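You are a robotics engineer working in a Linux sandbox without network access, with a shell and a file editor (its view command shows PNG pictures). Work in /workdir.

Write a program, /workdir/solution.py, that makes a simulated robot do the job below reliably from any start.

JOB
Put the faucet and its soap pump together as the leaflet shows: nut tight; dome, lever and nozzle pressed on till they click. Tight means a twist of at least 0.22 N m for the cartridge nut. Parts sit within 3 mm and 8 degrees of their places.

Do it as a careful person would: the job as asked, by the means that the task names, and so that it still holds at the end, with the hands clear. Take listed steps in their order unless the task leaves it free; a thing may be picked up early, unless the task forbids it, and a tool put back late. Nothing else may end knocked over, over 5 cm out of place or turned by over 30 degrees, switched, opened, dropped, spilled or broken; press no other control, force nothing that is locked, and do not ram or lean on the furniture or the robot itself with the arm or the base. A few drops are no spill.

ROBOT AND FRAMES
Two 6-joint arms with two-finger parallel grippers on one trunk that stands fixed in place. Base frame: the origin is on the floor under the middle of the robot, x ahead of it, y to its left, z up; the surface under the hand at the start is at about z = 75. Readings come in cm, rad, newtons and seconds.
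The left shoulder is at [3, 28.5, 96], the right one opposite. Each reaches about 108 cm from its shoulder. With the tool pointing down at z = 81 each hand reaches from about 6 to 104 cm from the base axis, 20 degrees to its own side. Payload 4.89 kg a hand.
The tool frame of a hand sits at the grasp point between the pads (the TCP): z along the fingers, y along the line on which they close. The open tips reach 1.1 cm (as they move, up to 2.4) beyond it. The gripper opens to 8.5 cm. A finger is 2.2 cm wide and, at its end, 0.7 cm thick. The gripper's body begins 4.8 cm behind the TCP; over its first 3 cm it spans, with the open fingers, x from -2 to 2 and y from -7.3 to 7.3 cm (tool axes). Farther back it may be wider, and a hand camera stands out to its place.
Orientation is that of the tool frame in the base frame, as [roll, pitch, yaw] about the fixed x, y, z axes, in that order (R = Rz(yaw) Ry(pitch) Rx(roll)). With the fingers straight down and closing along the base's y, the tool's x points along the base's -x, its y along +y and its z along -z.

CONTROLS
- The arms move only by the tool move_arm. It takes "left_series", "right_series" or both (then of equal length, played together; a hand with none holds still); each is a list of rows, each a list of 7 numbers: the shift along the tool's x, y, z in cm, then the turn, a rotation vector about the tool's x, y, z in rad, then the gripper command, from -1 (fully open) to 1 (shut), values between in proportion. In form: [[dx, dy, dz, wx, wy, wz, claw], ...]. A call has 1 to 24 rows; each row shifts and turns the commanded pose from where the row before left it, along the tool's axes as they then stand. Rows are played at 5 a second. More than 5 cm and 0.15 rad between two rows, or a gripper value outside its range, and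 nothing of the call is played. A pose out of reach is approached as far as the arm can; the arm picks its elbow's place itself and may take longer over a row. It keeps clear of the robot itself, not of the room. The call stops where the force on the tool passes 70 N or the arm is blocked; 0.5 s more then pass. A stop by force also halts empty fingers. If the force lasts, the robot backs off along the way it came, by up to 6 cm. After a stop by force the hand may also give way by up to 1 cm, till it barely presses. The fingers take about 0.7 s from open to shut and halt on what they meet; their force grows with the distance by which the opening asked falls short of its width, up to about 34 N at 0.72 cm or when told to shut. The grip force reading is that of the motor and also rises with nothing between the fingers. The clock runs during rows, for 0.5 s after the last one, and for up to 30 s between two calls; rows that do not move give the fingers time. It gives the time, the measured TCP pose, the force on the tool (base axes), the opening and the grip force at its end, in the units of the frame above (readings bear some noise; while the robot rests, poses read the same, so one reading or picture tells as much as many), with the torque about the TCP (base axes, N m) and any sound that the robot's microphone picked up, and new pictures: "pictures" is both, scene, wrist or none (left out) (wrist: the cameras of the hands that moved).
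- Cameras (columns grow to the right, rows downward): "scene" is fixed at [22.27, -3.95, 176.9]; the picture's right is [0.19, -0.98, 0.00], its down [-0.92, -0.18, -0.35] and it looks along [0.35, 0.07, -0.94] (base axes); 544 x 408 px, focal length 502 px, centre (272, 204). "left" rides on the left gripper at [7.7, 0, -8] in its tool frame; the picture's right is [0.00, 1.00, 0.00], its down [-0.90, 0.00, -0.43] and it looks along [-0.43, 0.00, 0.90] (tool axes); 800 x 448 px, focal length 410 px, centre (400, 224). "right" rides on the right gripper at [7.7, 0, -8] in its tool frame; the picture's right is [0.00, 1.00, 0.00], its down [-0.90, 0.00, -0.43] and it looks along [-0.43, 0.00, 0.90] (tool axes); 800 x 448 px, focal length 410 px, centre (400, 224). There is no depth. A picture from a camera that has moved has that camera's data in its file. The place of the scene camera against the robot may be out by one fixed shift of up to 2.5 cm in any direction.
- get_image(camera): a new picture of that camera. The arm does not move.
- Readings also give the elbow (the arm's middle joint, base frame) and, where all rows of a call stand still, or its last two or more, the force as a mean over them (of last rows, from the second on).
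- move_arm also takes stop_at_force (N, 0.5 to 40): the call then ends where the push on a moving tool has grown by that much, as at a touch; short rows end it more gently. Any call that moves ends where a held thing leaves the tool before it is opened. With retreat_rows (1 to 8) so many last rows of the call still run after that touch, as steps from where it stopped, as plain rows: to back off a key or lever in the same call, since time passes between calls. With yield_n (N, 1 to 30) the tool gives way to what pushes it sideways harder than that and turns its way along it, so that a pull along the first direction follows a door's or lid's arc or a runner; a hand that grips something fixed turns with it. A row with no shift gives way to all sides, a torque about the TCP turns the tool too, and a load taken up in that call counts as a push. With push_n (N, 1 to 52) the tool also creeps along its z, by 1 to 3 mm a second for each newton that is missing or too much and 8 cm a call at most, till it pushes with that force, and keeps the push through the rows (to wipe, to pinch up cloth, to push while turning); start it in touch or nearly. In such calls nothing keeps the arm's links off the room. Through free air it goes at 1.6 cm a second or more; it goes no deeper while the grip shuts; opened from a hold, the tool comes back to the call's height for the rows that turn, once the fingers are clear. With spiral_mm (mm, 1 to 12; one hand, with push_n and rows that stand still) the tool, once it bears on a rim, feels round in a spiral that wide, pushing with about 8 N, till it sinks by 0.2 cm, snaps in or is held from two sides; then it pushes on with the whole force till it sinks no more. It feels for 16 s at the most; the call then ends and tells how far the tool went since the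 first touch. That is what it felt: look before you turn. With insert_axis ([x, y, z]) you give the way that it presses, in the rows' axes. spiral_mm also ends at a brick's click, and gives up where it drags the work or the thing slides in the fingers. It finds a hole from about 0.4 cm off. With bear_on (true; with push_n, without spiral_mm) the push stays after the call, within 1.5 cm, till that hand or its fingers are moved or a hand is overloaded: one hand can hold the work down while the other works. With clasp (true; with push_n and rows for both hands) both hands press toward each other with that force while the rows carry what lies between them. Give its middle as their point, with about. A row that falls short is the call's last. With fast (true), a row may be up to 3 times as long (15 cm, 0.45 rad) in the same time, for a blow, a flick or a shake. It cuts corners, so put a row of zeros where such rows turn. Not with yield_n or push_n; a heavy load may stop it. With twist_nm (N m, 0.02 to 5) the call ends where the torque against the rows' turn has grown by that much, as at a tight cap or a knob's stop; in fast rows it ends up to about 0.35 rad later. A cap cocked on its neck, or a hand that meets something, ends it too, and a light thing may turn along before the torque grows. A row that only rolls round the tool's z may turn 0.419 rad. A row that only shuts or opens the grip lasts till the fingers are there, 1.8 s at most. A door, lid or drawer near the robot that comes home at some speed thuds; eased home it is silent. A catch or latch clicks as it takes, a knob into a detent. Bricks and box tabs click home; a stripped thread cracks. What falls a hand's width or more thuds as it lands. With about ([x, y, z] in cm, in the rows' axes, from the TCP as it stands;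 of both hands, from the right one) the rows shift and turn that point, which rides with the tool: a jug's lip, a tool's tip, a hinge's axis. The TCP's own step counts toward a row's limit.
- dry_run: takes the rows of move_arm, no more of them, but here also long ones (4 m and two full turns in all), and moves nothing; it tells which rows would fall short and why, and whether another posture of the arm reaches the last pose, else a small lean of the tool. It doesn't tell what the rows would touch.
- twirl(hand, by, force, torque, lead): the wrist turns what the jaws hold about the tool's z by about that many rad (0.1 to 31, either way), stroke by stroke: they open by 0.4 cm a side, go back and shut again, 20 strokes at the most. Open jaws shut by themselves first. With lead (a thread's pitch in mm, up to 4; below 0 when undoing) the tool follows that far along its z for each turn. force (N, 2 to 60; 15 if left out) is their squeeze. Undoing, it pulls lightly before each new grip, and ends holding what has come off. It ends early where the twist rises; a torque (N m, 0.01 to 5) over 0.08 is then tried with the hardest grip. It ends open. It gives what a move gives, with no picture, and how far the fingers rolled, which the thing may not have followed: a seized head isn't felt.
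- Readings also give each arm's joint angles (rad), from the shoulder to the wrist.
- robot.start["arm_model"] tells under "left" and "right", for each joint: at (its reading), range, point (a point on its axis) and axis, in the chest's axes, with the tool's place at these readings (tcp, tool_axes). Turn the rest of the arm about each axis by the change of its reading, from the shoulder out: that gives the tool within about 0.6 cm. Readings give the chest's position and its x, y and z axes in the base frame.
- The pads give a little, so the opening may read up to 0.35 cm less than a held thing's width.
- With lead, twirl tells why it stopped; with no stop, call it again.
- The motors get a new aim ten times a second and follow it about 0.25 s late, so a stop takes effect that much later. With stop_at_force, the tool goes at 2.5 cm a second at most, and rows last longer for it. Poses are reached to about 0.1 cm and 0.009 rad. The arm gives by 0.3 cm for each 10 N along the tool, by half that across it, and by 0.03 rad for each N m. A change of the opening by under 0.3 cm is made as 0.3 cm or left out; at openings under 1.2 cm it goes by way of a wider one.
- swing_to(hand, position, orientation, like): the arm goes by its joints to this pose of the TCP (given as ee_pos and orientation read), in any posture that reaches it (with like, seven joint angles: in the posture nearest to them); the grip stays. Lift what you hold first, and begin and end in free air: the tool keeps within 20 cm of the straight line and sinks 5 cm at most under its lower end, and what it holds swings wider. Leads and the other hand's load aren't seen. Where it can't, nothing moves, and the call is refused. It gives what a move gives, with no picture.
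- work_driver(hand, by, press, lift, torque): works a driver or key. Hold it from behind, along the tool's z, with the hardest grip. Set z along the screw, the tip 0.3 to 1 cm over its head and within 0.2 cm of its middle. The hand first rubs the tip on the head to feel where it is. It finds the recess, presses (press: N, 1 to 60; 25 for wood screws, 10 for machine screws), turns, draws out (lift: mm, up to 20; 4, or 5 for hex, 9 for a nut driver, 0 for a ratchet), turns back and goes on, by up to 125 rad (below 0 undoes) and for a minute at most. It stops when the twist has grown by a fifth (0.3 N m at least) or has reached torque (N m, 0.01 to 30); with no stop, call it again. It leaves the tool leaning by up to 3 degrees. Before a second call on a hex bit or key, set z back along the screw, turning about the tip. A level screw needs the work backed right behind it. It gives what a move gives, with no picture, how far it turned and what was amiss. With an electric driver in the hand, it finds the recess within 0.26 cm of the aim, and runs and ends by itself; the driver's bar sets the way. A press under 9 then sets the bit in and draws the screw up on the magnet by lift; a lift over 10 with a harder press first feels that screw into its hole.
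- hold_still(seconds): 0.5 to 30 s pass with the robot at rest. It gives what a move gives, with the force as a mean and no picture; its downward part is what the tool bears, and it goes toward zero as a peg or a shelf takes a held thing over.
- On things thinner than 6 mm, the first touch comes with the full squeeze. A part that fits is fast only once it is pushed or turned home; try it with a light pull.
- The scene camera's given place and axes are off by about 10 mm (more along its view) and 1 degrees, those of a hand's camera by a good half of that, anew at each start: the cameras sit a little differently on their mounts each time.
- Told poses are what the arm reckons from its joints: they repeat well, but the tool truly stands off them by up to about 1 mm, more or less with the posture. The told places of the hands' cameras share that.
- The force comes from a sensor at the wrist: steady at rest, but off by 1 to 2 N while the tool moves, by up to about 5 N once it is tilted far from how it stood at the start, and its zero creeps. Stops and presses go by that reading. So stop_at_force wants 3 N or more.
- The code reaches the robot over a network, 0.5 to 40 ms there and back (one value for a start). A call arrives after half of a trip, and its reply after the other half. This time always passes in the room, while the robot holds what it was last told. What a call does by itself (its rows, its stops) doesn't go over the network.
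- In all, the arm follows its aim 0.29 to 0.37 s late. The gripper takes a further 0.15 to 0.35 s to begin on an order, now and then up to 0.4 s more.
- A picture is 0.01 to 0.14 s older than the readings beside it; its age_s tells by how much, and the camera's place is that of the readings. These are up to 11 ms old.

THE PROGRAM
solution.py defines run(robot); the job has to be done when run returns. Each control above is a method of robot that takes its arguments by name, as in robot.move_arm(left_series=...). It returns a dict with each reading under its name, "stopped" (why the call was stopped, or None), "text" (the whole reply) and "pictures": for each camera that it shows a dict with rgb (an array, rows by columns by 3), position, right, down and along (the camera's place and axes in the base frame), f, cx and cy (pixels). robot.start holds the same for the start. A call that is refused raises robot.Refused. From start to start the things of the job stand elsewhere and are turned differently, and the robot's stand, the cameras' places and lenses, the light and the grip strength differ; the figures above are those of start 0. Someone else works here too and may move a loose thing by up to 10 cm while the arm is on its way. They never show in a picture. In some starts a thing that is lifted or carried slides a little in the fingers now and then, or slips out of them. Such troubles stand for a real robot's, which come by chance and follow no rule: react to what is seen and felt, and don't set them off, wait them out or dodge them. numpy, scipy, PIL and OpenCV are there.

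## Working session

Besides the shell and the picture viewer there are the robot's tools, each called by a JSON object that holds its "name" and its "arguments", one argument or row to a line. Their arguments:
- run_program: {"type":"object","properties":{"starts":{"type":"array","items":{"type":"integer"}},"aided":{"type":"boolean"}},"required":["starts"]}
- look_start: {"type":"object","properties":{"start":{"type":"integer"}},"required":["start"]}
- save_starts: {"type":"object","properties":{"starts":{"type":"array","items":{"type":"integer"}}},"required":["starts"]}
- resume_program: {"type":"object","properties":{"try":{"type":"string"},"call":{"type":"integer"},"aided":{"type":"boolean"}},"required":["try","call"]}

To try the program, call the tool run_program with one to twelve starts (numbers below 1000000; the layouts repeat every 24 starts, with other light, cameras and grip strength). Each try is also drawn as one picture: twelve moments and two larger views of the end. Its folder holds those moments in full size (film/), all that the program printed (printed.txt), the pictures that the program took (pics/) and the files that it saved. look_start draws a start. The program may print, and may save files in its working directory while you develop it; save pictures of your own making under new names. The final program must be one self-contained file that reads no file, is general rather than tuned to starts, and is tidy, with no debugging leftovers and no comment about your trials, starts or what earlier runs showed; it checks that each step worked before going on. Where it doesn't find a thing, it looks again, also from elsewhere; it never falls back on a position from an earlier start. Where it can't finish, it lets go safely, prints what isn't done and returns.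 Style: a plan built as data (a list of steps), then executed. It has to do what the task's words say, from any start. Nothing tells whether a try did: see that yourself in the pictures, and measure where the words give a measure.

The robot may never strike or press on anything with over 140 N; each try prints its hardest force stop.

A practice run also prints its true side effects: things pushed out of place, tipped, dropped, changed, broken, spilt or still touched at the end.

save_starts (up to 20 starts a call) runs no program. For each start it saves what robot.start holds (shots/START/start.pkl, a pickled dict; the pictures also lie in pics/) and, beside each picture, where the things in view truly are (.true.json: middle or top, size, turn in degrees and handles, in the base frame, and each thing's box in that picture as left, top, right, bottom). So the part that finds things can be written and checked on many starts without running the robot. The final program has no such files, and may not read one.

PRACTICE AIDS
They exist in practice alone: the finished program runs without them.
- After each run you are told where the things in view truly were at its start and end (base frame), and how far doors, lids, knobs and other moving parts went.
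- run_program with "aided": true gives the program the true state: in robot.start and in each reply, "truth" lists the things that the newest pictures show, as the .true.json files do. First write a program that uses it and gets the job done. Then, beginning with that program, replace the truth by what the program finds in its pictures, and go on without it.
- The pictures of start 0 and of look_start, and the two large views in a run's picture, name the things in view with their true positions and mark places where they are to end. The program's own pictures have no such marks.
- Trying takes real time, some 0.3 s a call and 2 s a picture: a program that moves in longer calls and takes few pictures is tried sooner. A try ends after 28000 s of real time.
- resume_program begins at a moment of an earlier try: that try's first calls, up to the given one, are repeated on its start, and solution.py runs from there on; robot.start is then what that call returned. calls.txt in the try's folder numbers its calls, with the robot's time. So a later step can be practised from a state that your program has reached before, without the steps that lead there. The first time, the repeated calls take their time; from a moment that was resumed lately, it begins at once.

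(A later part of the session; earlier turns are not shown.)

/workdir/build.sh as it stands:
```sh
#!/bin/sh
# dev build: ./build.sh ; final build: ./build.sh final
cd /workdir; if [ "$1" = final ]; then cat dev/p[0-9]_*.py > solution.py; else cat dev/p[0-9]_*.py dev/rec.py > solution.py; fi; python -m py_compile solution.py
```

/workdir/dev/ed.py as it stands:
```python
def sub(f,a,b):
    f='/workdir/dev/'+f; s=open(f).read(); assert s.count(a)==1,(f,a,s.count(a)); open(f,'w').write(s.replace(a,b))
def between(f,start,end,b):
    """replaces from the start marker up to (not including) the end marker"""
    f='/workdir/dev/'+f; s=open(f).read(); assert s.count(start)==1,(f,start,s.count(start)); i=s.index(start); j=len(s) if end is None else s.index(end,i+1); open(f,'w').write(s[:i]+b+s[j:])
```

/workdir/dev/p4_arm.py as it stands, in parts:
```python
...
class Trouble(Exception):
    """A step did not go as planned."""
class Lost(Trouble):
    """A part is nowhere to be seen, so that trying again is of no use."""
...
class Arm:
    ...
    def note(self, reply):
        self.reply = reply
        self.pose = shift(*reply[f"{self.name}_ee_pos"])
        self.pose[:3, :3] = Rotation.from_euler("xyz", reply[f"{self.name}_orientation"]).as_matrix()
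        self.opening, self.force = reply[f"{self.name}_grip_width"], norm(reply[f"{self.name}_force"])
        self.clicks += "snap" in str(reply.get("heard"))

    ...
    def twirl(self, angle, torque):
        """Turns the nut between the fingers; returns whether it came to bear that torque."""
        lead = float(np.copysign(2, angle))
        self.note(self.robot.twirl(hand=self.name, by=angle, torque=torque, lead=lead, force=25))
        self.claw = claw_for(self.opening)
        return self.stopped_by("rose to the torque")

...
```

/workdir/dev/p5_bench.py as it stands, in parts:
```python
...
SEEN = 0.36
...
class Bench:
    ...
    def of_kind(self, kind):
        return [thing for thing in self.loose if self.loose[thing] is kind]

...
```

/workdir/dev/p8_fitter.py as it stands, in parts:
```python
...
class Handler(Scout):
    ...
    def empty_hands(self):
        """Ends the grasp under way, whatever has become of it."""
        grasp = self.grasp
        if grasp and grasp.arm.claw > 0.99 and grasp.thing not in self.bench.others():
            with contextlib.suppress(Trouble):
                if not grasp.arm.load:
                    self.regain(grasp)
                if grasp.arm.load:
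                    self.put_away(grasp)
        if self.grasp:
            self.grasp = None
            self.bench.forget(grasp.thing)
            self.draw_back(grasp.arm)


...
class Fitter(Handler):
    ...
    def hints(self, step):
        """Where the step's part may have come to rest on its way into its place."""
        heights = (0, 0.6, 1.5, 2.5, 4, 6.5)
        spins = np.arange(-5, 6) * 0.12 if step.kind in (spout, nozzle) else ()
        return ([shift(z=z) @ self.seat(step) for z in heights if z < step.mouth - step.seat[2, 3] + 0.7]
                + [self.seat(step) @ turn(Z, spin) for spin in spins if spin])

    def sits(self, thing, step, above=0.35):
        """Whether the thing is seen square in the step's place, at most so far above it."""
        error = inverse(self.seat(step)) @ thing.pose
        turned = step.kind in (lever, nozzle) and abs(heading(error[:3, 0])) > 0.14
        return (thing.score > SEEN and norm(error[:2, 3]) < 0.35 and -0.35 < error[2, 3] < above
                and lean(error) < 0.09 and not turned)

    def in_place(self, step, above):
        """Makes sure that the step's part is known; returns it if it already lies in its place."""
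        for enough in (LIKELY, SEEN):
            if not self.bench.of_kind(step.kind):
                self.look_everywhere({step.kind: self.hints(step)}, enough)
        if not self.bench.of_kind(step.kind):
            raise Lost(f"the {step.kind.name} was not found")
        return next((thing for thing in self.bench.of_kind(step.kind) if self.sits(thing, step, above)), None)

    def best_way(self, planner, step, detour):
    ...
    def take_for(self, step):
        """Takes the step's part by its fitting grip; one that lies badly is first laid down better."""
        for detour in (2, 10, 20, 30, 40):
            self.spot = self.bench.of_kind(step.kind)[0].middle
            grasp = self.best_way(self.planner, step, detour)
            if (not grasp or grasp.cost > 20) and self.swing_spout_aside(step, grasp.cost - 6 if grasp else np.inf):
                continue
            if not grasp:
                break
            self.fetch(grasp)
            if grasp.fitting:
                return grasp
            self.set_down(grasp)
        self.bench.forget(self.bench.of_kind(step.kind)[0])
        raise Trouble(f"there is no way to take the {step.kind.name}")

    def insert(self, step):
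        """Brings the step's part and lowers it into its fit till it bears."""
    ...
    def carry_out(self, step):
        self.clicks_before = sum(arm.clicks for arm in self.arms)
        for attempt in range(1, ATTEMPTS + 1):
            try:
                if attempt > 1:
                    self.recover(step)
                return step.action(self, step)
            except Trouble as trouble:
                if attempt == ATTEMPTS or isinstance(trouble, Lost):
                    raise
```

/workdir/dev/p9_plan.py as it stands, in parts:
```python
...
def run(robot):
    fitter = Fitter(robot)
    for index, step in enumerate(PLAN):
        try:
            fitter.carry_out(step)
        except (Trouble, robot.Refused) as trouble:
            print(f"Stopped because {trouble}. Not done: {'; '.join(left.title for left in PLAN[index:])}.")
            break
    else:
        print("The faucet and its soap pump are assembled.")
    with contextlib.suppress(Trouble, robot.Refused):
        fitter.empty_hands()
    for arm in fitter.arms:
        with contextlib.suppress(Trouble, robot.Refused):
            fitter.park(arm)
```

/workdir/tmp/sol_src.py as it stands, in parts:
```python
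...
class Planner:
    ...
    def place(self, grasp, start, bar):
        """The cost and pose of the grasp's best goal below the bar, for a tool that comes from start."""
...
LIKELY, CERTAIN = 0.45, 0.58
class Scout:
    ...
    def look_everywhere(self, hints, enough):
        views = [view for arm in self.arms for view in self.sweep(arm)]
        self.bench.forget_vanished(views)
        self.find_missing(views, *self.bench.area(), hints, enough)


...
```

View /workdir/tmp/m.png

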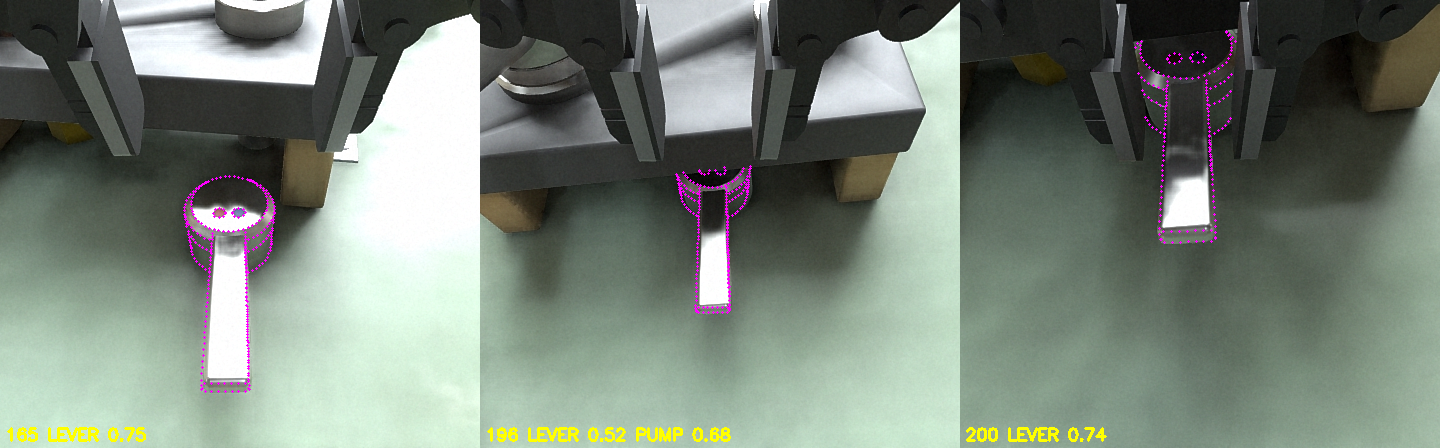

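```bash
cd /workdir; cp solution.py dev/good_031.py; ./build.sh final; wc -l solution.py; sed -n 1,45p solution.py; grep -n "#" solution.py | grep -v "# ----" | cut -c1-170; grep -n -i "open(\|pickle\|print(\|truth\|sleep\|start [0-9]\|trial\|debug\|TODO" solution.py; python -m pyflakes solution.py 2>&1 | head
```

```text
2022 solution.py
"""Assembles the kitchen faucet and its soap pump as the leaflet shows.

Lengths are in cm, angles in rad; a pose is a 4 x 4 matrix in the base frame. Parts are found and
measured by matching the edges of simple solid models against pictures of the hand cameras.
"""
import contextlib
import copy
import functools
import itertools
from dataclasses import dataclass, field
from typing import Callable

import cv2
import numpy as np
from scipy import ndimage
from scipy.spatial import ConvexHull, cKDTree
from scipy.spatial.transform import Rotation

# ------------------------------------------------------------------------------------ geometry

X, Y, Z = np.eye(3)
TABLE = 75.0


def shift(x=0.0, y=0.0, z=0.0):
    pose = np.eye(4)
    pose[:3, 3] = x, y, z
    return pose


def turn(axis, angle=1.0):
    pose = np.eye(4)
    pose[:3, :3] = cv2.Rodrigues(np.asarray(axis, float) * angle)[0]
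    return pose


def inverse(pose):
    out = np.eye(4)
    out[:3, :3] = pose[:3, :3].T
    out[:3, 3] = -pose[:3, :3].T @ pose[:3, 3]
    return out


def carry(pose, points):
    return np.asarray(points, float) @ pose[:3, :3].T + pose[:3, 3]
246:# Each part has its origin under the middle of its round body, z up as assembled and x to the front.
327:    reach: float            # how far the fingertips go beyond the frame's origin
328:    sides: int = 0          # how many flats it has, one facing the frame's y axis; 0 if it is round
336:    keyed: bool = False     # whether it has a front
338:    slant: float = 0.53     # how far the fingers may slant against its axis while it is fitted
339:    sag: float = 0.0        # how far it may slide down between the pads and still be held
446:        gain = 220 / (light + 60) * (1 + 2.5 * ramp(light, 205, 235))   # edges fade in shade and in glare
736:        self.load = None        # the held thing, in the tool frame
930:        self.loose = {}         # thing: kind
932:        self.outline = None     # the bench's corners in the deck's frame
1102:STEEPEST = 1.0          # how far the fingers may slant from the vertical
1112:    hold: np.ndarray        # the tool's pose in the thing's frame
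1114:    goals: Callable         # for a hold and its width, the pairs of cost and pose that would do, cheapest first
1115:    fitting: bool           # whether the goals are the thing's place in the assembly
1194:        self.tried = []         # the tool poses of earlier grasps; a new try differs from them
1527:LIFT = 3.0              # high enough that a part which slips falls free of the fingers
1535:        self.grasp = None       # the grasp under way
1536:        self.spot = None        # where the work was last
1708:TIGHT = 0.33            # N m
1709:SNAP = 24, 38           # N
1981:    seat: np.ndarray = None     # where the part ends, in the deck's frame
1982:    mouth: float = 0.0          # its height over the deck where its close fit begins
1983:    clear: float = 0.0          # its height over the deck where it passes over all that is in place
1984:    rest: float = 0.25          # how far above its seat it may come to bear
1985:    depth: float = -0.3         # how far above its seat the hand stops if it does not bear
1986:    straddle: float = 0.0       # the opening with which the fingertips press on its top
1987:    slant: float = 0.0          # how far they slant for that, to keep the palm off the body
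2014:            print(f"Stopped because {trouble}. Not done: {'; '.join(left.title for left in PLAN[index:])}.")
2017:        print("The faucet and its soap pump are assembled.")
python3.13: No module named pyflakes
```

```bash
cd /workdir; cat dev/p4_arm.py
```

```text
# ---------------------------------------------------------------------------------------- arms

DOWN = turn(Y, np.pi)
CAMERA_MOUNT = shift(7.7, 0, -8) @ turn(Y, -0.445)


class Trouble(Exception):
    """A step did not go as planned."""


class Lost(Trouble):
    """A part is nowhere to be seen, so that trying again is of no use."""


def camera_above(target, distance, azimuth=0.0, slant=0.0):
    """The tool pose whose camera looks at the target, slanting toward the azimuth."""
    return (shift(*target) @ turn(Z, azimuth) @ turn(Y, -slant) @ shift(z=distance) @ DOWN @ inverse(CAMERA_MOUNT))


def swing_and_spin(pose):
    """A tool's attitude as a spin about the vertical followed by a swing away from it."""
    swing = turn_onto(-Z, pose[:3, 2])
    return rotvec(swing), heading(-(inverse(swing) @ pose)[:3, 0])


def pose_gap(a, b):
    """How far two poses are apart, a turn counting as it would move a point 10 cm out."""
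    return norm(to_twist(inverse(a) @ b) * [1, 1, 1, 10, 10, 10])


def claw_for(opening):
    return float(np.clip(1 - 2 * opening / FULL_OPENING, -1, 1))


class Arm:
    def __init__(self, robot, name):
        self.robot, self.name = robot, name
        self.side = 1 if name == "left" else -1
        self.camera = Camera()
        self.claw = -1.0
        self.load = None        # the held thing, in the tool frame
        self.load_width = self.load_sag = 0.0
        self.clicks = 0
        self.note(robot.start)
        model = robot.start["arm_model"][name]
        chest = np.array(robot.start["chest position"])
        base, shoulder, _, elbow, wrist1, wrist2, wrist3 = np.array(model["point"]) + chest
        across = np.array(model["axis"][1])
        self.base = base
        self.offsets = [(point - base) @ across for point in (shoulder, elbow, wrist2)]
        self.upper = norm(np.cross(elbow - shoulder, across))
        self.fore, self.wrist = norm(wrist1 - elbow), abs((wrist3 - wrist2) @ model["axis"][5])
        self.tool_length = abs((model["tcp"] + chest - wrist2) @ model["axis"][6])
        self.home = camera_above((50, self.side * 42, TABLE), 46, self.side * np.pi / 2)
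        self.links_at_home = self.links(self.home)

    def note(self, reply):
        self.reply = reply
        self.pose = shift(*reply[f"{self.name}_ee_pos"])
        self.pose[:3, :3] = Rotation.from_euler("xyz", reply[f"{self.name}_orientation"]).as_matrix()
        self.opening, self.force = reply[f"{self.name}_grip_width"], norm(reply[f"{self.name}_force"])
        self.clicks += "snap" in str(reply.get("heard"))

    def wrist_joints(self, pose):
        """The arm's plane (ahead and across), the axis of its middle wrist joint, and its three wrist points."""
        wrist3 = pose[:3, 3] - self.tool_length * pose[:3, 2]
        bearing = heading(wrist3 - self.base) - np.arcsin(self.offsets[2] / max(norm((wrist3 - self.base)[:2]), 20))
        ahead, across = turn(Z, bearing)[:3, :2].T
        outward = np.cross(pose[:3, 2], across)
        outward /= norm(outward) + 1e-9
        wrist2 = wrist3 - self.wrist * outward
        return ahead, across, outward, wrist2 + (self.offsets[1] - self.offsets[2]) * across, wrist2, wrist3

    def reined(self, pose):
        """The pose drawn level toward the shoulder as far as it is out of reach."""
        for _ in range(3):
            ahead, _, _, wrist1, _, _ = self.wrist_joints(pose)
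            limit = np.sqrt(max((self.upper + self.fore - 1.7) ** 2 - (wrist1[2] - self.base[2]) ** 2, 0))
            excess = (wrist1 - self.base) @ ahead - limit
            if excess <= 0:
                break
            pose = shift(*-excess * ahead) @ pose
        return pose

    def roll(self, pose):
        """The angle of the arm's last joint."""
        outward = self.wrist_joints(pose)[2]
        return np.arctan2(np.cross(-outward, pose[:3, 0]) @ pose[:3, 2], -outward @ pose[:3, 0])

    def reaches(self, pose):
        """Whether the pose lies well within what the joints allow."""
        ahead, across, _, wrist1, _, _ = self.wrist_joints(pose)
        x, z = (wrist1 - self.base) @ ahead, wrist1[2] - self.base[2]
        return (20 < np.hypot(x, z) < self.upper + self.fore - 1.5 and x > 8
                and abs(self.roll(pose)) < 2.95 and abs(pose[:3, 2] @ across) < 0.9)

    def links(self, pose):
        """Points along the arm's links, with the radius at each."""
        ahead, across, outward, wrist1, wrist2, wrist3 = self.wrist_joints(pose)
        x, z = (wrist1 - self.base) @ ahead, wrist1[2] - self.base[2]
        cosine = (self.upper ** 2 + x * x + z * z - self.fore ** 2) / (2 * self.upper * np.hypot(x, z))
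        rise = np.arctan2(z, x) + np.arccos(np.clip(cosine, -1, 1))
        bend = self.base + self.upper * (np.cos(rise) * ahead + np.sin(rise) * Z)
        shoulder, elbow = self.offsets[0] * across, self.offsets[1] * across
        links = [(self.base + shoulder, bend + shoulder, 6.0), (bend + elbow, wrist1, 5.0),
                 (wrist1 + self.side * 2 * across, wrist2, 4.6), (wrist2 - 2 * outward, wrist3 + 2 * outward, 4.6),
                 (wrist3, wrist3 + 6 * pose[:3, 2], 4.2)]
        points = [np.linspace(a, b, 2 + int(norm(b - a) / 4)) for a, b, _ in links]
        return np.vstack(points), np.repeat([radius for _, _, radius in links], list(map(len, points)))

    def between(self, start, end, step):
        """Poses on a straight way to the end, turning the way round that the wrist allows."""
        (swing0, spin0), (swing1, spin1) = swing_and_spin(start), swing_and_spin(end)
        spin = wrap(spin1 - spin0)
        spin += 2 * np.pi * round((self.roll(start) - self.roll(end) - spin) / (2 * np.pi))
        count = int(max(norm(end[:3, 3] - start[:3, 3]) / step, np.hypot(spin, norm(swing1 - swing0)) / 0.11) + 0.98)
        return [*(shift(*(start[:3, 3] + t * (end[:3, 3] - start[:3, 3]))) @ turn(swing0 + t * (swing1 - swing0))
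                  @ turn(Z, spin0 + t * spin) @ DOWN for t in np.arange(1, count) / max(count, 1)), end]

    def way(self, *waypoints, step):
        corners = [self.pose, *waypoints]
        return [pose for a, b in zip(corners, corners[1:]) for pose in self.between(a, b, step)]

    @property
    def height(self):
        return self.pose[2, 3]

    def at_height(self, height):
        return shift(z=height - self.height) @ self.pose

    def is_at(self, pose, tolerance):
        return pose_gap(self.pose, pose) < tolerance

    def stopped_by(self, reason):
        return reason in (self.reply["stopped"] or "")

    def play(self, poses, **options):
        """Runs through the poses; returns whether it got to the last one."""
        for first in range(0, len(poses), 24):
            chunk = [self.pose, *poses[first:first + 24]]
            rows = [[*map(float, to_twist(inverse(a) @ b)), self.claw] for a, b in zip(chunk, chunk[1:])]
            self.note(self.robot.move_arm(**{f"{self.name}_series": rows}, pictures="none", **options))
            if self.load and (self.opening < max(self.load_width - 0.8, 0.15) or self.stopped_by("left the tool")):
                self.load = None
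                raise Trouble("the part slipped out of the fingers")
            if self.reply["stopped"] or not self.is_at(chunk[-1], 0.35):
                return False
        return True

    def follow(self, *waypoints, step=4.0):
        poses = self.way(*waypoints, step=step)
        for _ in range(6):
            if self.play(poses + poses[-1:]):
                return
            if self.force > 10 or (self.reply["stopped"] and not self.stopped_by("left the tool")):
                break
            nearest = np.argmin([pose_gap(self.pose, pose) for pose in poses])
            poses = self.way(poses[nearest], step=step) + poses[nearest + 1:]
        raise Trouble(f"the {self.name} arm did not get through: {self.reply['stopped'] or 'it fell short'}")

    def feel(self, goal, force=5.0):
        """Moves slowly toward the goal; returns how far short of it a touch ended the move."""
        for _ in range(3):
            poses = self.way(goal, step=0.45)
            if self.play(poses + poses[-1:], stop_at_force=force) or self.reply["stopped"]:
                break
        return norm(goal[:3, 3] - self.pose[:3, 3]) if self.reply["stopped"] else 0.0

    def press(self, force, **options):
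        """Pushes straight down."""
        self.play([self.pose] * 12, push_n=force, insert_axis=list(map(float, -self.pose[2, :3])), **options)

    def twirl(self, angle, torque):
        """Turns the nut between the fingers; returns whether it came to bear that torque."""
        lead = float(np.copysign(2, angle))
        self.note(self.robot.twirl(hand=self.name, by=angle, torque=torque, lead=lead, force=25))
        self.claw = claw_for(self.opening)
        return self.stopped_by("rose to the torque")

    def set_opening(self, opening):
        self.claw = claw_for(opening)
        self.play([self.pose])

    def release(self):
        self.load = None
        self.set_opening(self.opening + 0.9)

    def back_off(self, distance):
        self.follow(self.reined(self.pose @ shift(z=-distance)), step=1.6)

    def look(self):
        reply = self.robot.get_image(camera=self.name)
        return View(reply["pictures"][self.name], self.camera, self.pose, self.opening)
```

```bash
cd /workdir; python - <<'E'
import sys; sys.path.insert(0,'dev')
from ed import *
sub('p8_fitter.py','''    def in_place(self, step, above):
        """Makes sure that the step's part is known; returns it if it already lies in its place."""
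        for enough in (LIKELY, SEEN):
            if not self.bench.of_kind(step.kind):
                self.look_everywhere({step.kind: self.hints(step)}, enough)
        if not self.bench.of_kind(step.kind):
            raise Lost(f"the {step.kind.name} was not found")
        return next((thing for thing in self.bench.of_kind(step.kind) if self.sits(thing, step, above)), None)
''','''    def parts_for(self, step):
        """The loose parts of the step's kind; the whole bench is searched if none is known."""
        for enough in (LIKELY, SEEN):
            if not self.bench.of_kind(step.kind):
                self.look_everywhere({step.kind: self.hints(step)}, enough)
        if not self.bench.of_kind(step.kind):
            raise Lost(f"the {step.kind.name} was not found")
        return self.bench.of_kind(step.kind)

    def in_place(self, step, above):
        """The step's part if it already lies in its place."""
        return next((thing for thing in self.parts_for(step) if self.sits(thing, step, above)), None)
''')
sub('p8_fitter.py','''            self.spot = self.bench.of_kind(step.kind)[0].middle
''','''            self.spot = self.parts_for(step)[0].middle
''')
sub('p4_arm.py','''    def wrist_joints(self, pose):
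''','''    def order(self, control, **arguments):
        try:
            self.note(control(**arguments))
        except self.robot.Refused as refusal:
            raise Trouble(f"the {self.name} arm refused a move: {refusal}") from refusal

    def wrist_joints(self, pose):
''')
sub('p4_arm.py','''self.note(self.robot.move_arm(**{f"{self.name}_series": rows}, pictures="none", **options))''','''self.order(self.robot.move_arm, **{f"{self.name}_series": rows}, pictures="none", **options)''')
sub('p4_arm.py','''self.note(self.robot.twirl(hand=self.name, by=angle, torque=torque, lead=lead, force=25))''','''self.order(self.robot.twirl, hand=self.name, by=angle, torque=torque, lead=lead, force=25)''')
sub('p9_plan.py','except (Trouble, robot.Refused) as trouble:','except Trouble as trouble:')
s=open('dev/p9_plan.py').read().replace('contextlib.suppress(Trouble, robot.Refused)','contextlib.suppress(Trouble)'); open('dev/p9_plan.py','w').write(s)
E
grep -n "self.robot\.\|robot\.[a-z_]*(" dev/p[1-9]*.py; sed -n '/def missing/,/def bareness/p' dev/p5_bench.py; sed -n '/def bareness/,$p' dev/p5_bench.py
```

```text
dev/p4_arm.py:69:        except self.robot.Refused as refusal:
dev/p4_arm.py:150:            self.order(self.robot.move_arm, **{f"{self.name}_series": rows}, pictures="none", **options)
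dev/p4_arm.py:184:        self.order(self.robot.twirl, hand=self.name, by=angle, torque=torque, lead=lead, force=25)
dev/p4_arm.py:200:        reply = self.robot.get_image(camera=self.name)
    def missing(self):
        kinds = list(LOOSE)
        for shape in (thing.shape for thing in (*self.loose, *self.fitted)):
            kinds.remove(next(kind for kind in kinds if kind.shape is shape))
        return kinds

    def find_standing(self, kinds, views, low, high):
        """Searches the views for things of these kinds that lie as they were laid out."""
        atlas = Atlas(views, low, high, self.fixed)
        for kind in kinds:
            places = atlas.search(kind.shape, kind.rests, all_yaws(kind.shape) if kind.keyed else [0], 5, self.bears)
            found = best_of(self.refit(place, kind, views, kind.slack) for place in places)
            if found and found.score > SEEN and self.bears(found):
                self.loose[found] = kind

    def find_fallen(self, kind, views, low, high, leaning=False):
        """The likely poses of a part that may lie any way up, on the bench or on something else."""
        atlas = Atlas(views, low, high, self.fixed)
        heights = (TABLE, DECK_TOP) if leaning else (TABLE, TABLE + 1.2, DECK_TOP)
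        rests = [*kind.rests, *(kind.shape.lying(down, z) for down in ways_to_lie(kind, leaning) for z in heights)]
        places = atlas.search(kind.shape, rests, all_yaws(kind.shape), 16, self.bears)
        return list(filter(self.bears, (self.refit(place, kind, views, LOOSELY) for place in places)))

    def bears(self, thing):
        """Whether the thing could lie so: over the bench, on it or on something, and not inside anything."""
        skin = thing.skin
        bottom, underside = skin[:, 2].min(), thin(skin[skin[:, 2] < thing.middle[2] + 0.1], 150)
        touches = bottom < TABLE + 0.5 or gap(underside, [self.deck, *self.fitted, *self.loose], 1) < 0.5
        return (self.inset(thing.middle) > -3 and touches and bottom > TABLE - 0.6
                and not overlaps(thing, self.others()))

    def inset(self, points):
        """How far the points lie inside the bench's edges."""
        local, (low, high) = carry(inverse(self.deck.pose), points)[..., :2], self.outline
        return np.minimum(local - low, high - local).min(-1)

    def fitted_as(self, kind):
        return [thing for thing in self.fitted if thing.shape is kind.shape]

    def of_kind(self, kind):
        return [thing for thing in self.loose if self.loose[thing] is kind]

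    def supposing(self, gone, *fitted):
        """The bench as it would be without one thing and with more fitted ones."""
        bench = copy.copy(self)
        bench.loose = {thing: kind for thing, kind in self.loose.items() if thing is not gone}
        bench.fitted = [thing for thing in (*self.fitted, *fitted) if thing is not gone]
        return bench

    def update(self, old, new):
        if old in self.loose:
            self.loose[new] = self.loose.pop(old)
        else:
            self.fitted[self.fitted.index(old)] = new

    def forget(self, thing):
        self.loose.pop(thing, None)

    def forget_vanished(self, views):
        """Drops the loose things whose places the views show without them; returns whether there were any."""
        gone = []
        for thing, kind in self.loose.items():
            screens = self.around(thing)
            clear = [view for view in views if view.share_of(thing, screens) > 0.6
                     and (view.eye - thing.middle)[2] > 0.65 * norm(view.eye - thing.middle)]
            if clear and fit(thing, clear, 0.3 * np.array(kind.slack), FINE[:3], screens).score < 0.2:
                gone.append(thing)
        for thing in gone:
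            self.forget(thing)
        return bool(gone)

    def bareness(self, points, views, screens):
    def bareness(self, points, views, screens):
        """For each point, the best sign that bare bench shows behind it; below 0 where no view reaches."""
        bare = np.full(len(points), -1.0)
        for view in views:
            seen = view.holds(view.project(points))
            pixels = np.rint(view.project(points[seen])).astype(int)
            seen[seen] = view.open_area(screens, TABLE)[pixels[:, 1], pixels[:, 0]] > 0
            sign = np.maximum(view.tint_at(points[seen], BENCH), view.tint_at(points[seen], BLUE))
            bare[seen] = np.maximum(bare[seen], sign)
        return bare

    def ground(self):
        low, high = self.area()
        return np.mgrid[low[0]:high[0]:0.5, low[1]:high[1]:0.5, TABLE:TABLE + 0.1][..., 0].transpose(1, 2, 0)

    def find_outline(self, views):
        """The rectangle round the fixed things and what most views show as bare bench."""
        atlas = Atlas(views, *self.area(), self.fixed, rim=0)
        bare = atlas.level(0)[BINS + BENCH] > 0.75 * 255
        patches, _ = ndimage.label(ndimage.binary_opening(bare, iterations=5))
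        cells = np.argwhere((patches > 0) & (np.bincount(patches.ravel())[patches] > 1100))
        points = np.c_[atlas.origin + CELL * (cells - atlas.rim), np.full(len(cells), TABLE)]
        points = carry(inverse(self.deck.pose), np.vstack([points, *(thing.skin for thing in self.fixed)]))
        self.outline = points[:, :2].min(0), points[:, :2].max(0)

    def find_clutter(self, views):
        """Carves out what stands on the bench besides the known things."""
        grid = self.ground().reshape(-1, 3)
        bare = self.bareness(grid, views, self.others())
        grid = grid[(bare >= 0) & (bare < 0.4)]
        known = cKDTree(np.vstack([thing.skin[:, :2] for thing in self.others()]))
        column = grid[(self.inset(grid) > 1) & (known.query(grid[:, :2])[0] > 1.2)]
        layers = [np.zeros((1, 3))]
        while len(column) and column[0, 2] < TABLE + 12:
            column = column + 0.75 * Z
            column = column[self.bareness(column, views, []) < 0.4]
            layers.append(column)
        self.clutter = cKDTree(np.vstack(layers))
```

```bash
cd /workdir; cat dev/p6_planner.py
```

```text
# ------------------------------------------------------------------------------------- planning

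APPROACH = 7.0
SPINS = np.arange(-12, 12) * np.pi / 12
STEEPEST = 1.0          # how far the fingers may slant from the vertical


@dataclass(eq=False)
class Grasp:
    """One way to take a thing and to bring it to a goal."""
    arm: Arm
    thing: Thing
    kind: Kind
    grip: Grip
    hold: np.ndarray        # the tool's pose in the thing's frame
    opening: float
    goals: Callable         # for a hold and its width, the pairs of cost and pose that would do, cheapest first
    fitting: bool           # whether the goals are the thing's place in the assembly
    cost: float
    goal: np.ndarray = None
    slide: np.ndarray = None


def any_of(*poses):
    """Goals that are equally good, however the thing is held."""
    return lambda hold, width: [(0.0, pose) for pose in poses]


def cheapest(*options):
    return min(options, key=lambda option: option[0])


def crowding(clearance):
    return 3 * np.exp(min((0.2 - clearance) / 0.25, 6))


def hand_at(tool, opening):
    return carry(tool, hand_skin(round(opening, 1)))


def above_table(tool, opening):
    """The tool pose raised as far as it takes to keep the hand off the table."""
    return shift(z=max(0, TABLE + 0.12 - hand_at(tool, opening)[:, 2].min())) @ tool


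def fits_around(shape, hold, grip, opening):
    """Whether the hand gets round the shape and its pads close on nothing but the grip."""
    skin = carry(inverse(hold), shape.skin)
    return (fingers(round(grip.width, 1)).distance(skin).min() > -0.12
            and fingers(round(opening, 1)).distance(skin).min() > 0.15
            and shape.distance(hand_at(hold, opening)).min() > 0.15)


def holds(thing, kind, fitting):
    """The ways to put the pads on the thing, each with the cost of being awkward."""
    for rank, grip in enumerate(kind.grips[:1] if fitting else kind.grips):
        frame = thing.pose @ grip.frame
        spins = SPINS[::24 // grip.sides] if grip.sides else SPINS + heading(frame[2]) * (norm(frame[2, :2]) > 0.3)
        for spin, pitch in itertools.product(spins, SPINS[abs(SPINS) < (kind.slant if fitting else 4)]):
            tool = frame @ turn(Z, spin) @ DOWN @ turn(Y, pitch) @ shift(z=grip.reach - tip_reach(grip.width))
            slant = lean(tool @ DOWN)
            if slant > STEEPEST:
                continue
            raised = above_table(tool, grip.width)
            rise, hold = raised[2, 3] - tool[2, 3], inverse(thing.pose) @ raised
            cost = 1.5 * slant + 6 * max(0, slant - 0.8) + 3 * rise + 0.5 * rank
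            if fitting:
                cost += 4 * abs(pitch) + kind.keyed * 1.2 * (1 - hold[0, 0])
            for spare, narrow in ((1.4, 0), (0.7, 1.5)):
                if (rise < min(grip.reach + 0.05, 0.7)
                        and above_table(raised, grip.width + spare)[2, 3] < raised[2, 3] + 0.1):
                    yield cost + narrow, grip, hold, grip.width + spare


def attitude_to_set_down(kind, hold, opening):
    """The cost and pose of the best way to let a part go on the table so that it ends as upright as may be."""
    shape, axis, hand = kind.shape, hold[:3, 2], hand_at(hold, opening)
    best = 25.0, shape.lying(axis, TABLE + max(0, (hand @ axis).max() - (shape.skin @ axis).max() + 0.1))
    for rest in ways_to_lie(kind):
        if not kind.keyed:
            rest = carry(turn(Z, heading(axis)), rest)
        toward = rotvec(turn_onto(rest, axis))
        for tip in np.arange(0, min(norm(toward), 0.85) + 1e-6, 0.14):
            down, beyond = (carry(turn(toward / (norm(toward) + 1e-9), angle), rest) for angle in (tip, tip + 0.15))
            if tip and angle_between(shape.settled(beyond), rest) > 0.3:
                break
            slant, fall = angle_between(down, axis), max(0, (hand @ down).max() - (shape.skin @ down).max() + 0.1)
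            if slant < STEEPEST and fall < 0.6:
                cost = 5 * angle_between(rest, -Z) + 3 * tip + 1.5 * slant + 6 * max(0, slant - 0.8) + 3 * fall
                best = cheapest(best, (cost, shape.lying(down, TABLE + fall)))
    return best


class Planner:
    def __init__(self, bench, arms):
        self.bench, self.arms = bench, arms
        self.tried = []         # the tool poses of earlier grasps; a new try differs from them

    def arm_clearance(self, arm, tool):
        """How far the arm's links stay from everything, the other arm included."""
        points, radii = arm.links(tool)
        parked, parked_radii = self.arms[arm is self.arms[0]].links_at_home
        gaps = [points[:, 2] - TABLE, self.bench.clutter.query(points, distance_upper_bound=10)[0],
                (norm(points[:, None] - parked) - parked_radii).min(1) - 3]
        gaps += [thing.distance(points) for thing in self.bench.others()
                 if norm(points - thing.middle).min() < thing.shape.reach + 10]
        return (np.min(gaps, axis=0) - radii).min()

    def clutter_gap(self, points):
        low = points[points[:, 2] < TABLE + 14]
        return self.bench.clutter.query(low, distance_upper_bound=3.4)[0].min(initial=3.4) - 0.4

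    def is_free(self, arm, tool):
        hand = hand_at(tool, arm.opening)
        return (arm.reaches(tool) and self.arm_clearance(arm, tool) > 2
                and min(gap(hand, self.bench.others()), self.clutter_gap(hand)) > 2)

    def hand_cost(self, tool, opening, others):
        """How crowded it is for the hand at the pose and on its way down to there."""
        poses = [tool @ shift(z=-back) for back in (0, 2.5, 5, APPROACH)]
        poses.append(shift(z=5) @ poses[-1])
        points = np.vstack([hand_at(pose, opening) for pose in poses])
        return crowding(gap(points, others, 2)) + min(crowding(self.clutter_gap(points)), 8)

    def reach_cost(self, arm, tool):
        poses = tool, tool @ shift(z=-APPROACH)
        if not all(map(arm.reaches, poses)):
            return np.inf
        roll = abs(arm.roll(tool))
        return (crowding(min(self.arm_clearance(arm, pose) for pose in poses) - 1.5)
                + 0.1 * roll + 2 * max(0, roll - 2.5) + 0.02 * norm(tool[:2, 3] - arm.base[:2]))

    def hidden_cost(self, thing, tool):
        """How much of the thing is hidden from the hand's camera on the way in."""
        skin, cost = thin(thing.skin, 30), 0.0
        for back, weight in ((APPROACH, 3), (0, 1.5)):
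            eye = (tool @ shift(z=-back) @ CAMERA_MOUNT)[:3, 3]
            cost += weight * np.mean(np.any([other.hides(skin, eye) for other in self.bench.around(thing)], axis=0))
        return cost

    def place(self, grasp, start, bar):
        """The cost and pose of the grasp's best goal below the bar, for a tool that comes from start."""
        arm, best, others = grasp.arm, (bar, None), self.bench.others(grasp.thing)
        for cost, goal in itertools.islice(grasp.goals(grasp.hold, grasp.grip.width), 150):
            if cost + 1.5 >= best[0]:
                break
            tool = goal @ grasp.hold
            cost += self.reach_cost(arm, tool) + 0.2 * abs(arm.roll(tool) - arm.roll(start))
            if cost < best[0]:
                cost += self.hand_cost(tool @ shift(z=-1.0), grasp.grip.width + 0.8, others)
                best = cheapest(best, (cost, goal))
        return best

    def hand_over(self, thing, spot, hand, opening):
        """The arm and the tool pose that come down best on the thing; hand is the tool's pose over the spot."""
        def cost(way):
            arm, tool = way
            return (self.reach_cost(arm, tool) + self.hidden_cost(thing, tool)
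                    + self.hand_cost(tool, opening, self.bench.others(thing)) + 0.02 * pose_gap(arm.pose, tool))

        return min(itertools.product(self.arms, [spot @ turn(Z, spin) @ hand for spin in SPINS]), key=cost)

    def exits(self, thing):
        """The sideways shifts after which the thing lifts clear, as (cost, shift, way), cheapest first."""
        others, skin = self.bench.others(thing), thing.skin
        snug = min(gap(skin, others, 1), 0.25)
        found = []
        for length, angle in [(0, 0), *itertools.product((0.7, 1.5, 2.5, 4, 6), SPINS[::2])]:
            if found and 0.4 * length > found[0][0] + 1:
                break
            slide = length * turn(Z, angle)[:3, 0]
            way = [slide * share + 0.3 * Z for share in (0.3, 0.6, 1) if length] + [slide + z * Z for z in range(1, 14)]
            clearance = gap(np.vstack([skin + offset for offset in way]), others, 2) + 0.25 - snug
            found = sorted([*found, (0.4 * length + crowding(clearance), slide, way)], key=lambda option: option[0])
        return found

    def way_out(self, grasp, exits):
        """The cost and the sideways shift of the best exit for hand and thing together."""
        others, hand = self.bench.others(grasp.thing), hand_at(grasp.thing.pose @ grasp.hold, grasp.grip.width)
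        best = np.inf, np.zeros(3)
        for cost, slide, way in exits:
            if cost >= best[0]:
                break
            cost += crowding(gap(np.vstack([hand + offset for offset in way[::2]]), others, 2) + 0.3)
            best = cheapest(best, (cost, slide))
        return best

    def choose(self, things, kind, goals, fitting=False, lifting=True):
        """The cheapest way to take one of the things and bring it to one of the goals, or None."""
        best, bar = None, 60
        exits = {thing: self.exits(thing) if lifting else [(0, np.zeros(3), [np.zeros(3)])] for thing in things}
        options = [(cost + exits[thing][0][0], *option, thing)
                   for thing in things for cost, *option in holds(thing, kind, fitting)]
        for least, grip, hold, opening, thing in sorted(options, key=lambda option: option[0]):
            tool = thing.pose @ hold
            if least + 2.5 >= bar or not fits_around(thing.shape, hold, grip, opening):
                continue
            goal_cost = next(iter(goals(hold, grip.width)), (np.inf,))[0] + 1.5
            reach = {arm: least + self.reach_cost(arm, tool) for arm in self.arms if least + goal_cost + 1 < bar}
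            if min(reach.values(), default=np.inf) + goal_cost >= bar:
                continue
            crowd = self.hand_cost(tool, opening, self.bench.others(thing)) + self.hidden_cost(thing, tool)
            crowd += 1.5 * sum(pose_gap(tool, earlier) < 6 for earlier in self.tried)
            for arm in self.arms:
                grasp = Grasp(arm, thing, kind, grip, hold, opening, goals, fitting, reach[arm] + crowd)
                cost, grasp.goal = self.place(grasp, tool, bar - grasp.cost)
                if grasp.goal is not None:
                    extra, grasp.slide = self.way_out(grasp, exits[thing])
                    grasp.cost += cost + extra - exits[thing][0][0]
                    if grasp.cost < bar:
                        best, bar = grasp, grasp.cost
        return best

    def resting_places(self, thing, kind, keep_clear=()):
        """Goals on the bare bench, near the thing, away from the edges and with room for the hand all round."""
        bench = self.bench
        taken = cKDTree(np.vstack([other.skin[:, :2] for other in (*bench.others(thing), *keep_clear)]
                                  + [bench.clutter.data[:, :2]]))
        spots = bench.ground()[::6, ::6].reshape(-1, 3)
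        rooms, insets = taken.query(spots[:, :2])[0], bench.inset(spots)
        costs = (0.06 * norm(spots - thing.middle) + 0.5 * np.maximum(0, min(kind.shape.reach + 5, 11) - rooms)
                 + 0.25 * np.maximum(0, 13 - insets))
        ranked = [(costs[i], spots[i, :2]) for i in np.argsort(costs) if rooms[i] > 4.5 and insets[i] > 7][:40]

        def goals(hold, width):
            cost, attitude = attitude_to_set_down(kind, hold, width)
            attitude = shift(*-carry(attitude, kind.shape.middle)[:2]) @ attitude
            for (extra, spot), yaw in itertools.product(ranked, SPINS[::2]):
                goal = shift(*spot) @ turn(Z, yaw) @ attitude
                skin = carry(goal, thin(kind.shape.skin, 40))
                if taken.query(skin[:, :2])[0].min() > 2.5 and bench.inset(skin).min() > 4:
                    yield cost + extra, goal
        return goals

    def terrain(self, margin):
        """A function that tells by how much some points have to rise to pass over everything."""
        def cells(points):
            return tuple(np.clip(np.rint(2 * points[:, :2] + (0, 200)).astype(int), 0, (279, 399)).T)

        tops = np.vstack([self.bench.clutter.data, *(thing.skin for thing in self.bench.others())])
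        heights = np.full((280, 400), TABLE, np.float32)
        np.maximum.at(heights, cells(tops), tops[:, 2])
        heights = cv2.dilate(heights, cv2.getStructuringElement(cv2.MORPH_ELLIPSE, (2 * round(2 * margin) + 1,) * 2))
        return lambda points: (heights[cells(points)] + margin - points[:, 2]).max()

    def route(self, arm, goal, step):
        """Waypoints to the goal that pass over everything; a part is carried as low as that allows."""
        lack = self.terrain(1.5 if arm.load else 3.0)
        body = hand_skin(round(max(arm.opening, (1 - arm.claw) * FULL_OPENING / 2), 1))
        poses = [arm.pose, *arm.way(goal, step=step)]
        heights = np.array([pose[2, 3] for pose in poses])
        if arm.load:
            body = np.vstack([body, arm.load.skin, arm.load.skin + arm.load_sag * Z])
            heights[1:-1] = heights.min()

        def at(pose, height):
            return arm.reined(shift(z=height - pose[2, 3]) @ pose)

        def passing_height(pose, height):
            while height < 128:
                short = lack(carry(at(pose, height), body))
                if short < 0.05 and self.arm_clearance(arm, at(pose, height)) > 1:
                    return height
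                height += short if short >= 0.05 else 1.0
            raise Trouble(f"there is no clear way for the {arm.name} arm")

        for spread in (3, 1):
            heights = ndimage.maximum_filter1d(list(map(passing_height, poses, heights)), spread)
            heights = np.minimum(np.maximum.accumulate(heights), np.maximum.accumulate(heights[::-1])[::-1])
        return [*map(at, poses, heights), goal]
```

```bash
cd /workdir; ./build.sh; python dev/names.py; rm -rf runs/00*/pics runs/01*/pics
```

```text
long lines []
```

{"name": "run_program", "arguments": {
  "starts": [71,72,73,75,77,78]
}}

```text
start 71: the program ran to its end; ended at 767 s after 286 calls; force stops 0; side effects: none; picture: runs/032_start71/film.png
truly, at the start (base frame, cm): bearing ring middle [62.7, -30.2, 75.4], turned -105.0 degrees; bearing ring middle [45.1, -36.0, 75.4], turned -180.0 degrees; swivel spout middle [55.7, 7.6, 80.4], turned -66.0 degrees; faucet cartridge middle [72.8, -35.2, 78.2], turned -143.0 degrees; soap pump middle [61.8, 23.8, 77.9], turned -152.0 degrees; cartridge nut middle [47.8, -27.1, 75.9], turned 37.0 degrees; dome cover middle [65.7, -43.7, 76.3], turned 92.0 degrees; faucet lever middle [76.3, -44.9, 76.9], turned -24.0 degrees; pump nozzle middle [52.3, 20.9, 76.2], turned 136.0 degrees; pump block middle [63.4, 20.4, 76.0], turned -87.0 degrees; spout rest middle [56.0, 7.7, 77.5], turned -66.0 degrees; faucet leaflet middle [83.5, -9.7, 88.3], turned -87.0 degrees; kick board clip middle [45.8, -50.5, 75.7], turned -90.0 degrees; kick board clip middle [58.8, -50.5, 75.7], turned -90.0 degrees
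truly, at the end (base frame, cm): bearing ring middle [56.5, -6.5, 88.7], turned -73.0 degrees; bearing ring middle [56.5, -6.5, 83.2], turned -149.0 degrees; swivel spout middle [49.1, -6.5, 87.6], turned -90.0 degrees; soap pump middle [56.5, -17.6, 83.1], turned -163.0 degrees; dome cover middle [56.5, -6.5, 90.4], turned 124.0 degrees; faucet lever middle [53.4, -6.5, 94.0], turned -90.0 degrees; pump nozzle middle [54.2, -17.7, 85.8], turned -87.0 degrees; oak kick board middle [53.0, -59.9, 80.4], turned -180.0 degrees; kick board clip middle [45.8, -50.5, 75.7], turned -90.0 degrees; kick board clip middle [58.8, -50.5, 75.7], turned -90.0 degrees; board rest middle [53.0, -59.2, 76.3], turned 180.0 degrees; pump block middle [63.4, 20.4, 76.0], turned -87.0 degrees
The faucet and its soap pump are assembled.

start 72: the program ran to its end; ended at 731 s after 277 calls; force stops 0; side effects: none; picture: runs/032_start72/film.png
truly, at the start (base frame, cm): bearing ring middle [49.0, -3.9, 75.4], turned -63.0 degrees; bearing ring middle [51.8, -35.0, 75.4], turned -160.0 degrees; swivel spout middle [67.5, 8.0, 78.3], turned -107.0 degrees; faucet cartridge middle [82.8, -29.0, 78.2], turned 67.0 degrees; soap pump middle [48.2, 22.6, 77.9], turned 20.0 degrees; cartridge nut middle [58.3, -7.4, 75.9], turned -45.0 degrees; dome cover middle [60.1, -20.3, 76.3], turned -117.0 degrees; faucet lever middle [74.2, -35.7, 76.9], turned -142.0 degrees; pump nozzle middle [51.8, 3.9, 76.2], turned 97.0 degrees; spout rest middle [65.7, 11.9, 77.5], turned -87.0 degrees; pump block middle [72.0, 25.5, 76.0], turned -90.0 degrees
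truly, at the end (base frame, cm): bearing ring middle [66.5, -1.5, 88.7], turned -136.0 degrees; bearing ring middle [66.5, -1.5, 83.2], turned -134.0 degrees; swivel spout middle [59.1, -1.6, 87.6], turned -89.0 degrees; soap pump middle [66.5, -12.5, 83.1], turned 14.0 degrees; dome cover middle [66.5, -1.5, 90.4], turned -116.0 degrees; faucet lever middle [63.4, -1.5, 94.0], turned -90.0 degrees; pump nozzle middle [64.2, -12.5, 85.8], turned -90.0 degrees; oak kick board middle [63.0, -54.9, 80.4], turned -180.0 degrees; kick board clip middle [55.8, -45.5, 75.7], turned -90.0 degrees; board rest middle [63.0, -54.2, 76.3], turned 180.0 degrees; kick board clip middle [68.8, -45.5, 75.7], turned -90.0 degrees
The faucet and its soap pump are assembled.

start 73: the program ran to its end; ended at 1136 s after 398 calls; force stops 0; side effects: none; picture: runs/032_start73/film.png
truly, at the start (base frame, cm): bearing ring middle [37.7, -14.4, 75.4], turned 147.0 degrees; bearing ring middle [38.0, -36.0, 75.4], turned -5.0 degrees; swivel spout middle [43.7, 23.7, 78.6], turned -86.0 degrees; faucet cartridge middle [63.9, -9.7, 78.2], turned 45.0 degrees; soap pump middle [70.1, 8.2, 77.9], turned -24.0 degrees; cartridge nut middle [45.0, 1.4, 75.9], turned 40.0 degrees; dome cover middle [51.1, -19.8, 76.3], turned -112.0 degrees; faucet lever middle [72.5, -29.1, 76.9], turned -142.0 degrees; pump nozzle middle [47.8, 33.2, 76.2], turned 12.0 degrees; faucet leaflet middle [82.9, 0.0, 88.3], turned -90.0 degrees; spout rest middle [56.0, 20.5, 77.5], turned -90.0 degrees; pump block middle [62.0, 30.5, 76.0], turned -90.0 degrees; kick board clip middle [58.8, -40.5, 75.7], turned -90.0 degrees; kick board clip middle [45.8, -40.5, 75.7], turned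 -90.0 degrees; oak kick board middle [53.0, -49.9, 80.4], turned -180.0 degrees
truly, at the end (base frame, cm): bearing ring middle [56.4, 3.4, 88.7], turned 149.0 degrees; bearing ring middle [56.5, 3.5, 83.2], turned 26.0 degrees; swivel spout middle [49.1, 3.3, 87.7], turned -89.0 degrees; soap pump middle [56.5, -7.5, 83.1], turned -32.0 degrees; dome cover middle [56.5, 3.5, 90.4], turned -109.0 degrees; faucet lever middle [53.4, 3.5, 94.0], turned -90.0 degrees; pump nozzle middle [54.2, -7.5, 85.8], turned -91.0 degrees; oak kick board middle [53.0, -49.9, 80.4], turned -180.0 degrees; board rest middle [53.0, -49.2, 76.3], turned 180.0 degrees; kick board clip middle [45.8, -40.5, 75.7], turned -90.0 degrees; kick board clip middle [58.8, -40.5, 75.7], turned -90.0 degrees; pump block middle [62.0, 30.5, 76.0], turned -90.0 degrees; cabinet floor panel middle [53.0, -70.5, 76.9], turned -90.0 degrees; spout rest middle [56.5, 19.1, 77.5], turned -83.0 degrees
The faucet and its soap pump are assembled.

start 75: the program ran to its end; ended at 678 s after 260 calls; force stops 0; side effects: none; picture: runs/032_start75/film.png
truly, at the start (base frame, cm): bearing ring middle [58.8, -30.5, 75.4], turned 115.0 degrees; bearing ring middle [59.0, -43.2, 75.4], turned 165.0 degrees; swivel spout middle [52.9, 10.3, 77.9], turned -70.0 degrees; faucet cartridge middle [76.5, -44.1, 78.2], turned -138.0 degrees; soap pump middle [75.2, -18.5, 77.9], turned -25.0 degrees; cartridge nut middle [67.0, -44.5, 75.9], turned 85.0 degrees; dome cover middle [53.5, -19.1, 76.3], turned 105.0 degrees; faucet lever middle [86.5, -48.2, 76.9], turned 28.0 degrees; pump nozzle middle [76.5, -8.8, 76.2], turned 173.0 degrees; spout rest middle [66.0, 0.5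, 77.5], turned -90.0 degrees
truly, at the end (base frame, cm): bearing ring middle [66.5, -16.5, 88.7], turned 116.0 degrees; bearing ring middle [66.5, -16.5, 83.2], turned -166.0 degrees; swivel spout middle [59.1, -16.4, 87.6], turned -91.0 degrees; faucet cartridge middle [66.4, -16.5, 90.2], turned -91.0 degrees; soap pump middle [66.5, -27.5, 83.1], turned -25.0 degrees; cartridge nut middle [66.5, -16.5, 90.1], turned 98.0 degrees; faucet lever middle [63.4, -16.5, 94.0], turned -91.0 degrees; pump nozzle middle [64.2, -27.5, 85.8], turned -89.0 degrees; kick board clip middle [55.8, -60.5, 75.7], turned -90.0 degrees; kick board clip middle [68.8, -60.5, 75.7], turned -90.0 degrees; board rest middle [63.0, -69.2, 76.3], turned 180.0 degrees
The faucet and its soap pump are assembled.

start 77: the program ran to its end; ended at 818 s after 298 calls; force stops 0; side effects: none; picture: runs/032_start77/film.png
truly, at the start (base frame, cm): bearing ring middle [50.7, -3.9, 75.4], turned -140.0 degrees; bearing ring middle [42.3, 11.9, 75.4], turned 104.0 degrees; swivel spout middle [73.1, 10.9, 77.9], turned -174.0 degrees; faucet cartridge middle [52.2, 5.4, 78.2], turned 1.0 degrees; soap pump middle [48.0, 37.4, 77.9], turned -179.0 degrees; cartridge nut middle [86.9, -32.2, 75.9], turned 74.0 degrees; dome cover middle [52.0, -19.3, 76.3], turned 168.0 degrees; faucet lever middle [65.2, -19.3, 76.9], turned -86.0 degrees; pump nozzle middle [49.0, 16.1, 76.2], turned 169.0 degrees; pump block middle [67.0, 35.5, 76.0], turned -90.0 degrees; spout rest middle [61.0, 25.5, 77.5], turned -90.0 degrees; kick board clip middle [50.8, -35.5, 75.7], turned -90.0 degrees; kick board clip middle [63.8, -35.5, 75.7], turned -90.0 degrees; oak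 kick board middle [58.0, -44.9, 80.4], turned -180.0 degrees
truly, at the end (base frame, cm): bearing ring middle [61.5, 8.5, 88.7], turned -139.0 degrees; bearing ring middle [61.5, 8.5, 83.2], turned 126.0 degrees; swivel spout middle [54.1, 8.4, 87.6], turned -90.0 degrees; soap pump middle [61.5, -2.5, 83.1], turned 171.0 degrees; dome cover middle [61.5, 8.5, 90.4], turned -162.0 degrees; faucet lever middle [58.4, 8.5, 94.0], turned -90.0 degrees; pump nozzle middle [59.2, -2.5, 85.8], turned -90.0 degrees; oak kick board middle [58.0, -44.9, 80.4], turned -180.0 degrees; board rest middle [58.0, -44.2, 76.3], turned 180.0 degrees; kick board clip middle [50.8, -35.5, 75.7], turned -90.0 degrees; kick board clip middle [63.8, -35.5, 75.7], turned -90.0 degrees; pump block middle [67.0, 35.5, 76.0], turned -90.0 degrees; cabinet floor panel middle [58.0, -65.5, 76.9], turned -90.0 degrees; spout rest middle [61.0, 25.5, 77.5], turned -90.0 degrees
The faucet and its soap pump are assembled.

start 78: the program ran to its end; ended at 712 s after 267 calls; force stops 0; side effects: none; picture: runs/032_start78/film.png
truly, at the start (base frame, cm): bearing ring middle [65.9, -22.8, 75.4], turned 99.0 degrees; bearing ring middle [80.7, -17.3, 75.4], turned 159.0 degrees; swivel spout middle [70.0, 21.1, 80.4], turned -86.0 degrees; faucet cartridge middle [56.8, 10.6, 78.2], turned -34.0 degrees; soap pump middle [65.3, 12.2, 77.9], turned 142.0 degrees; cartridge nut middle [56.8, -10.7, 75.9], turned 0.0 degrees; dome cover middle [85.1, -38.3, 76.3], turned -117.0 degrees; faucet lever middle [80.6, -26.5, 76.9], turned -105.0 degrees; pump nozzle middle [81.0, -2.7, 76.2], turned -173.0 degrees; oak kick board middle [68.0, -49.8, 80.4], turned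 -180.0 degrees; kick board clip middle [73.8, -40.5, 75.7], turned -90.0 degrees; kick board clip middle [60.8, -40.5, 75.7], turned -90.0 degrees; board rest middle [68.0, -49.2, 76.3], turned -180.0 degrees; spout rest middle [70.3, 21.1, 77.5], turned -86.0 degrees
truly, at the end (base frame, cm): bearing ring middle [71.5, 3.5, 83.2], turned 128.0 degrees; bearing ring middle [71.5, 3.5, 88.7], turned -180.0 degrees; swivel spout middle [64.1, 3.5, 87.6], turned -90.0 degrees; soap pump middle [71.5, -7.5, 83.1], turned -167.0 degrees; dome cover middle [71.5, 3.5, 90.4], turned -88.0 degrees; faucet lever middle [68.3, 3.6, 94.0], turned -90.0 degrees; pump nozzle middle [69.2, -7.5, 85.8], turned -90.0 degrees; oak kick board middle [68.0, -49.8, 80.4], turned -180.0 degrees; kick board clip middle [60.8, -40.5, 75.7], turned -90.0 degrees; board rest middle [68.0, -49.2, 76.3], turned -180.0 degrees; kick board clip middle [73.8, -40.5, 75.7], turned -90.0 degrees
The faucet and its soap pump are assembled.
```

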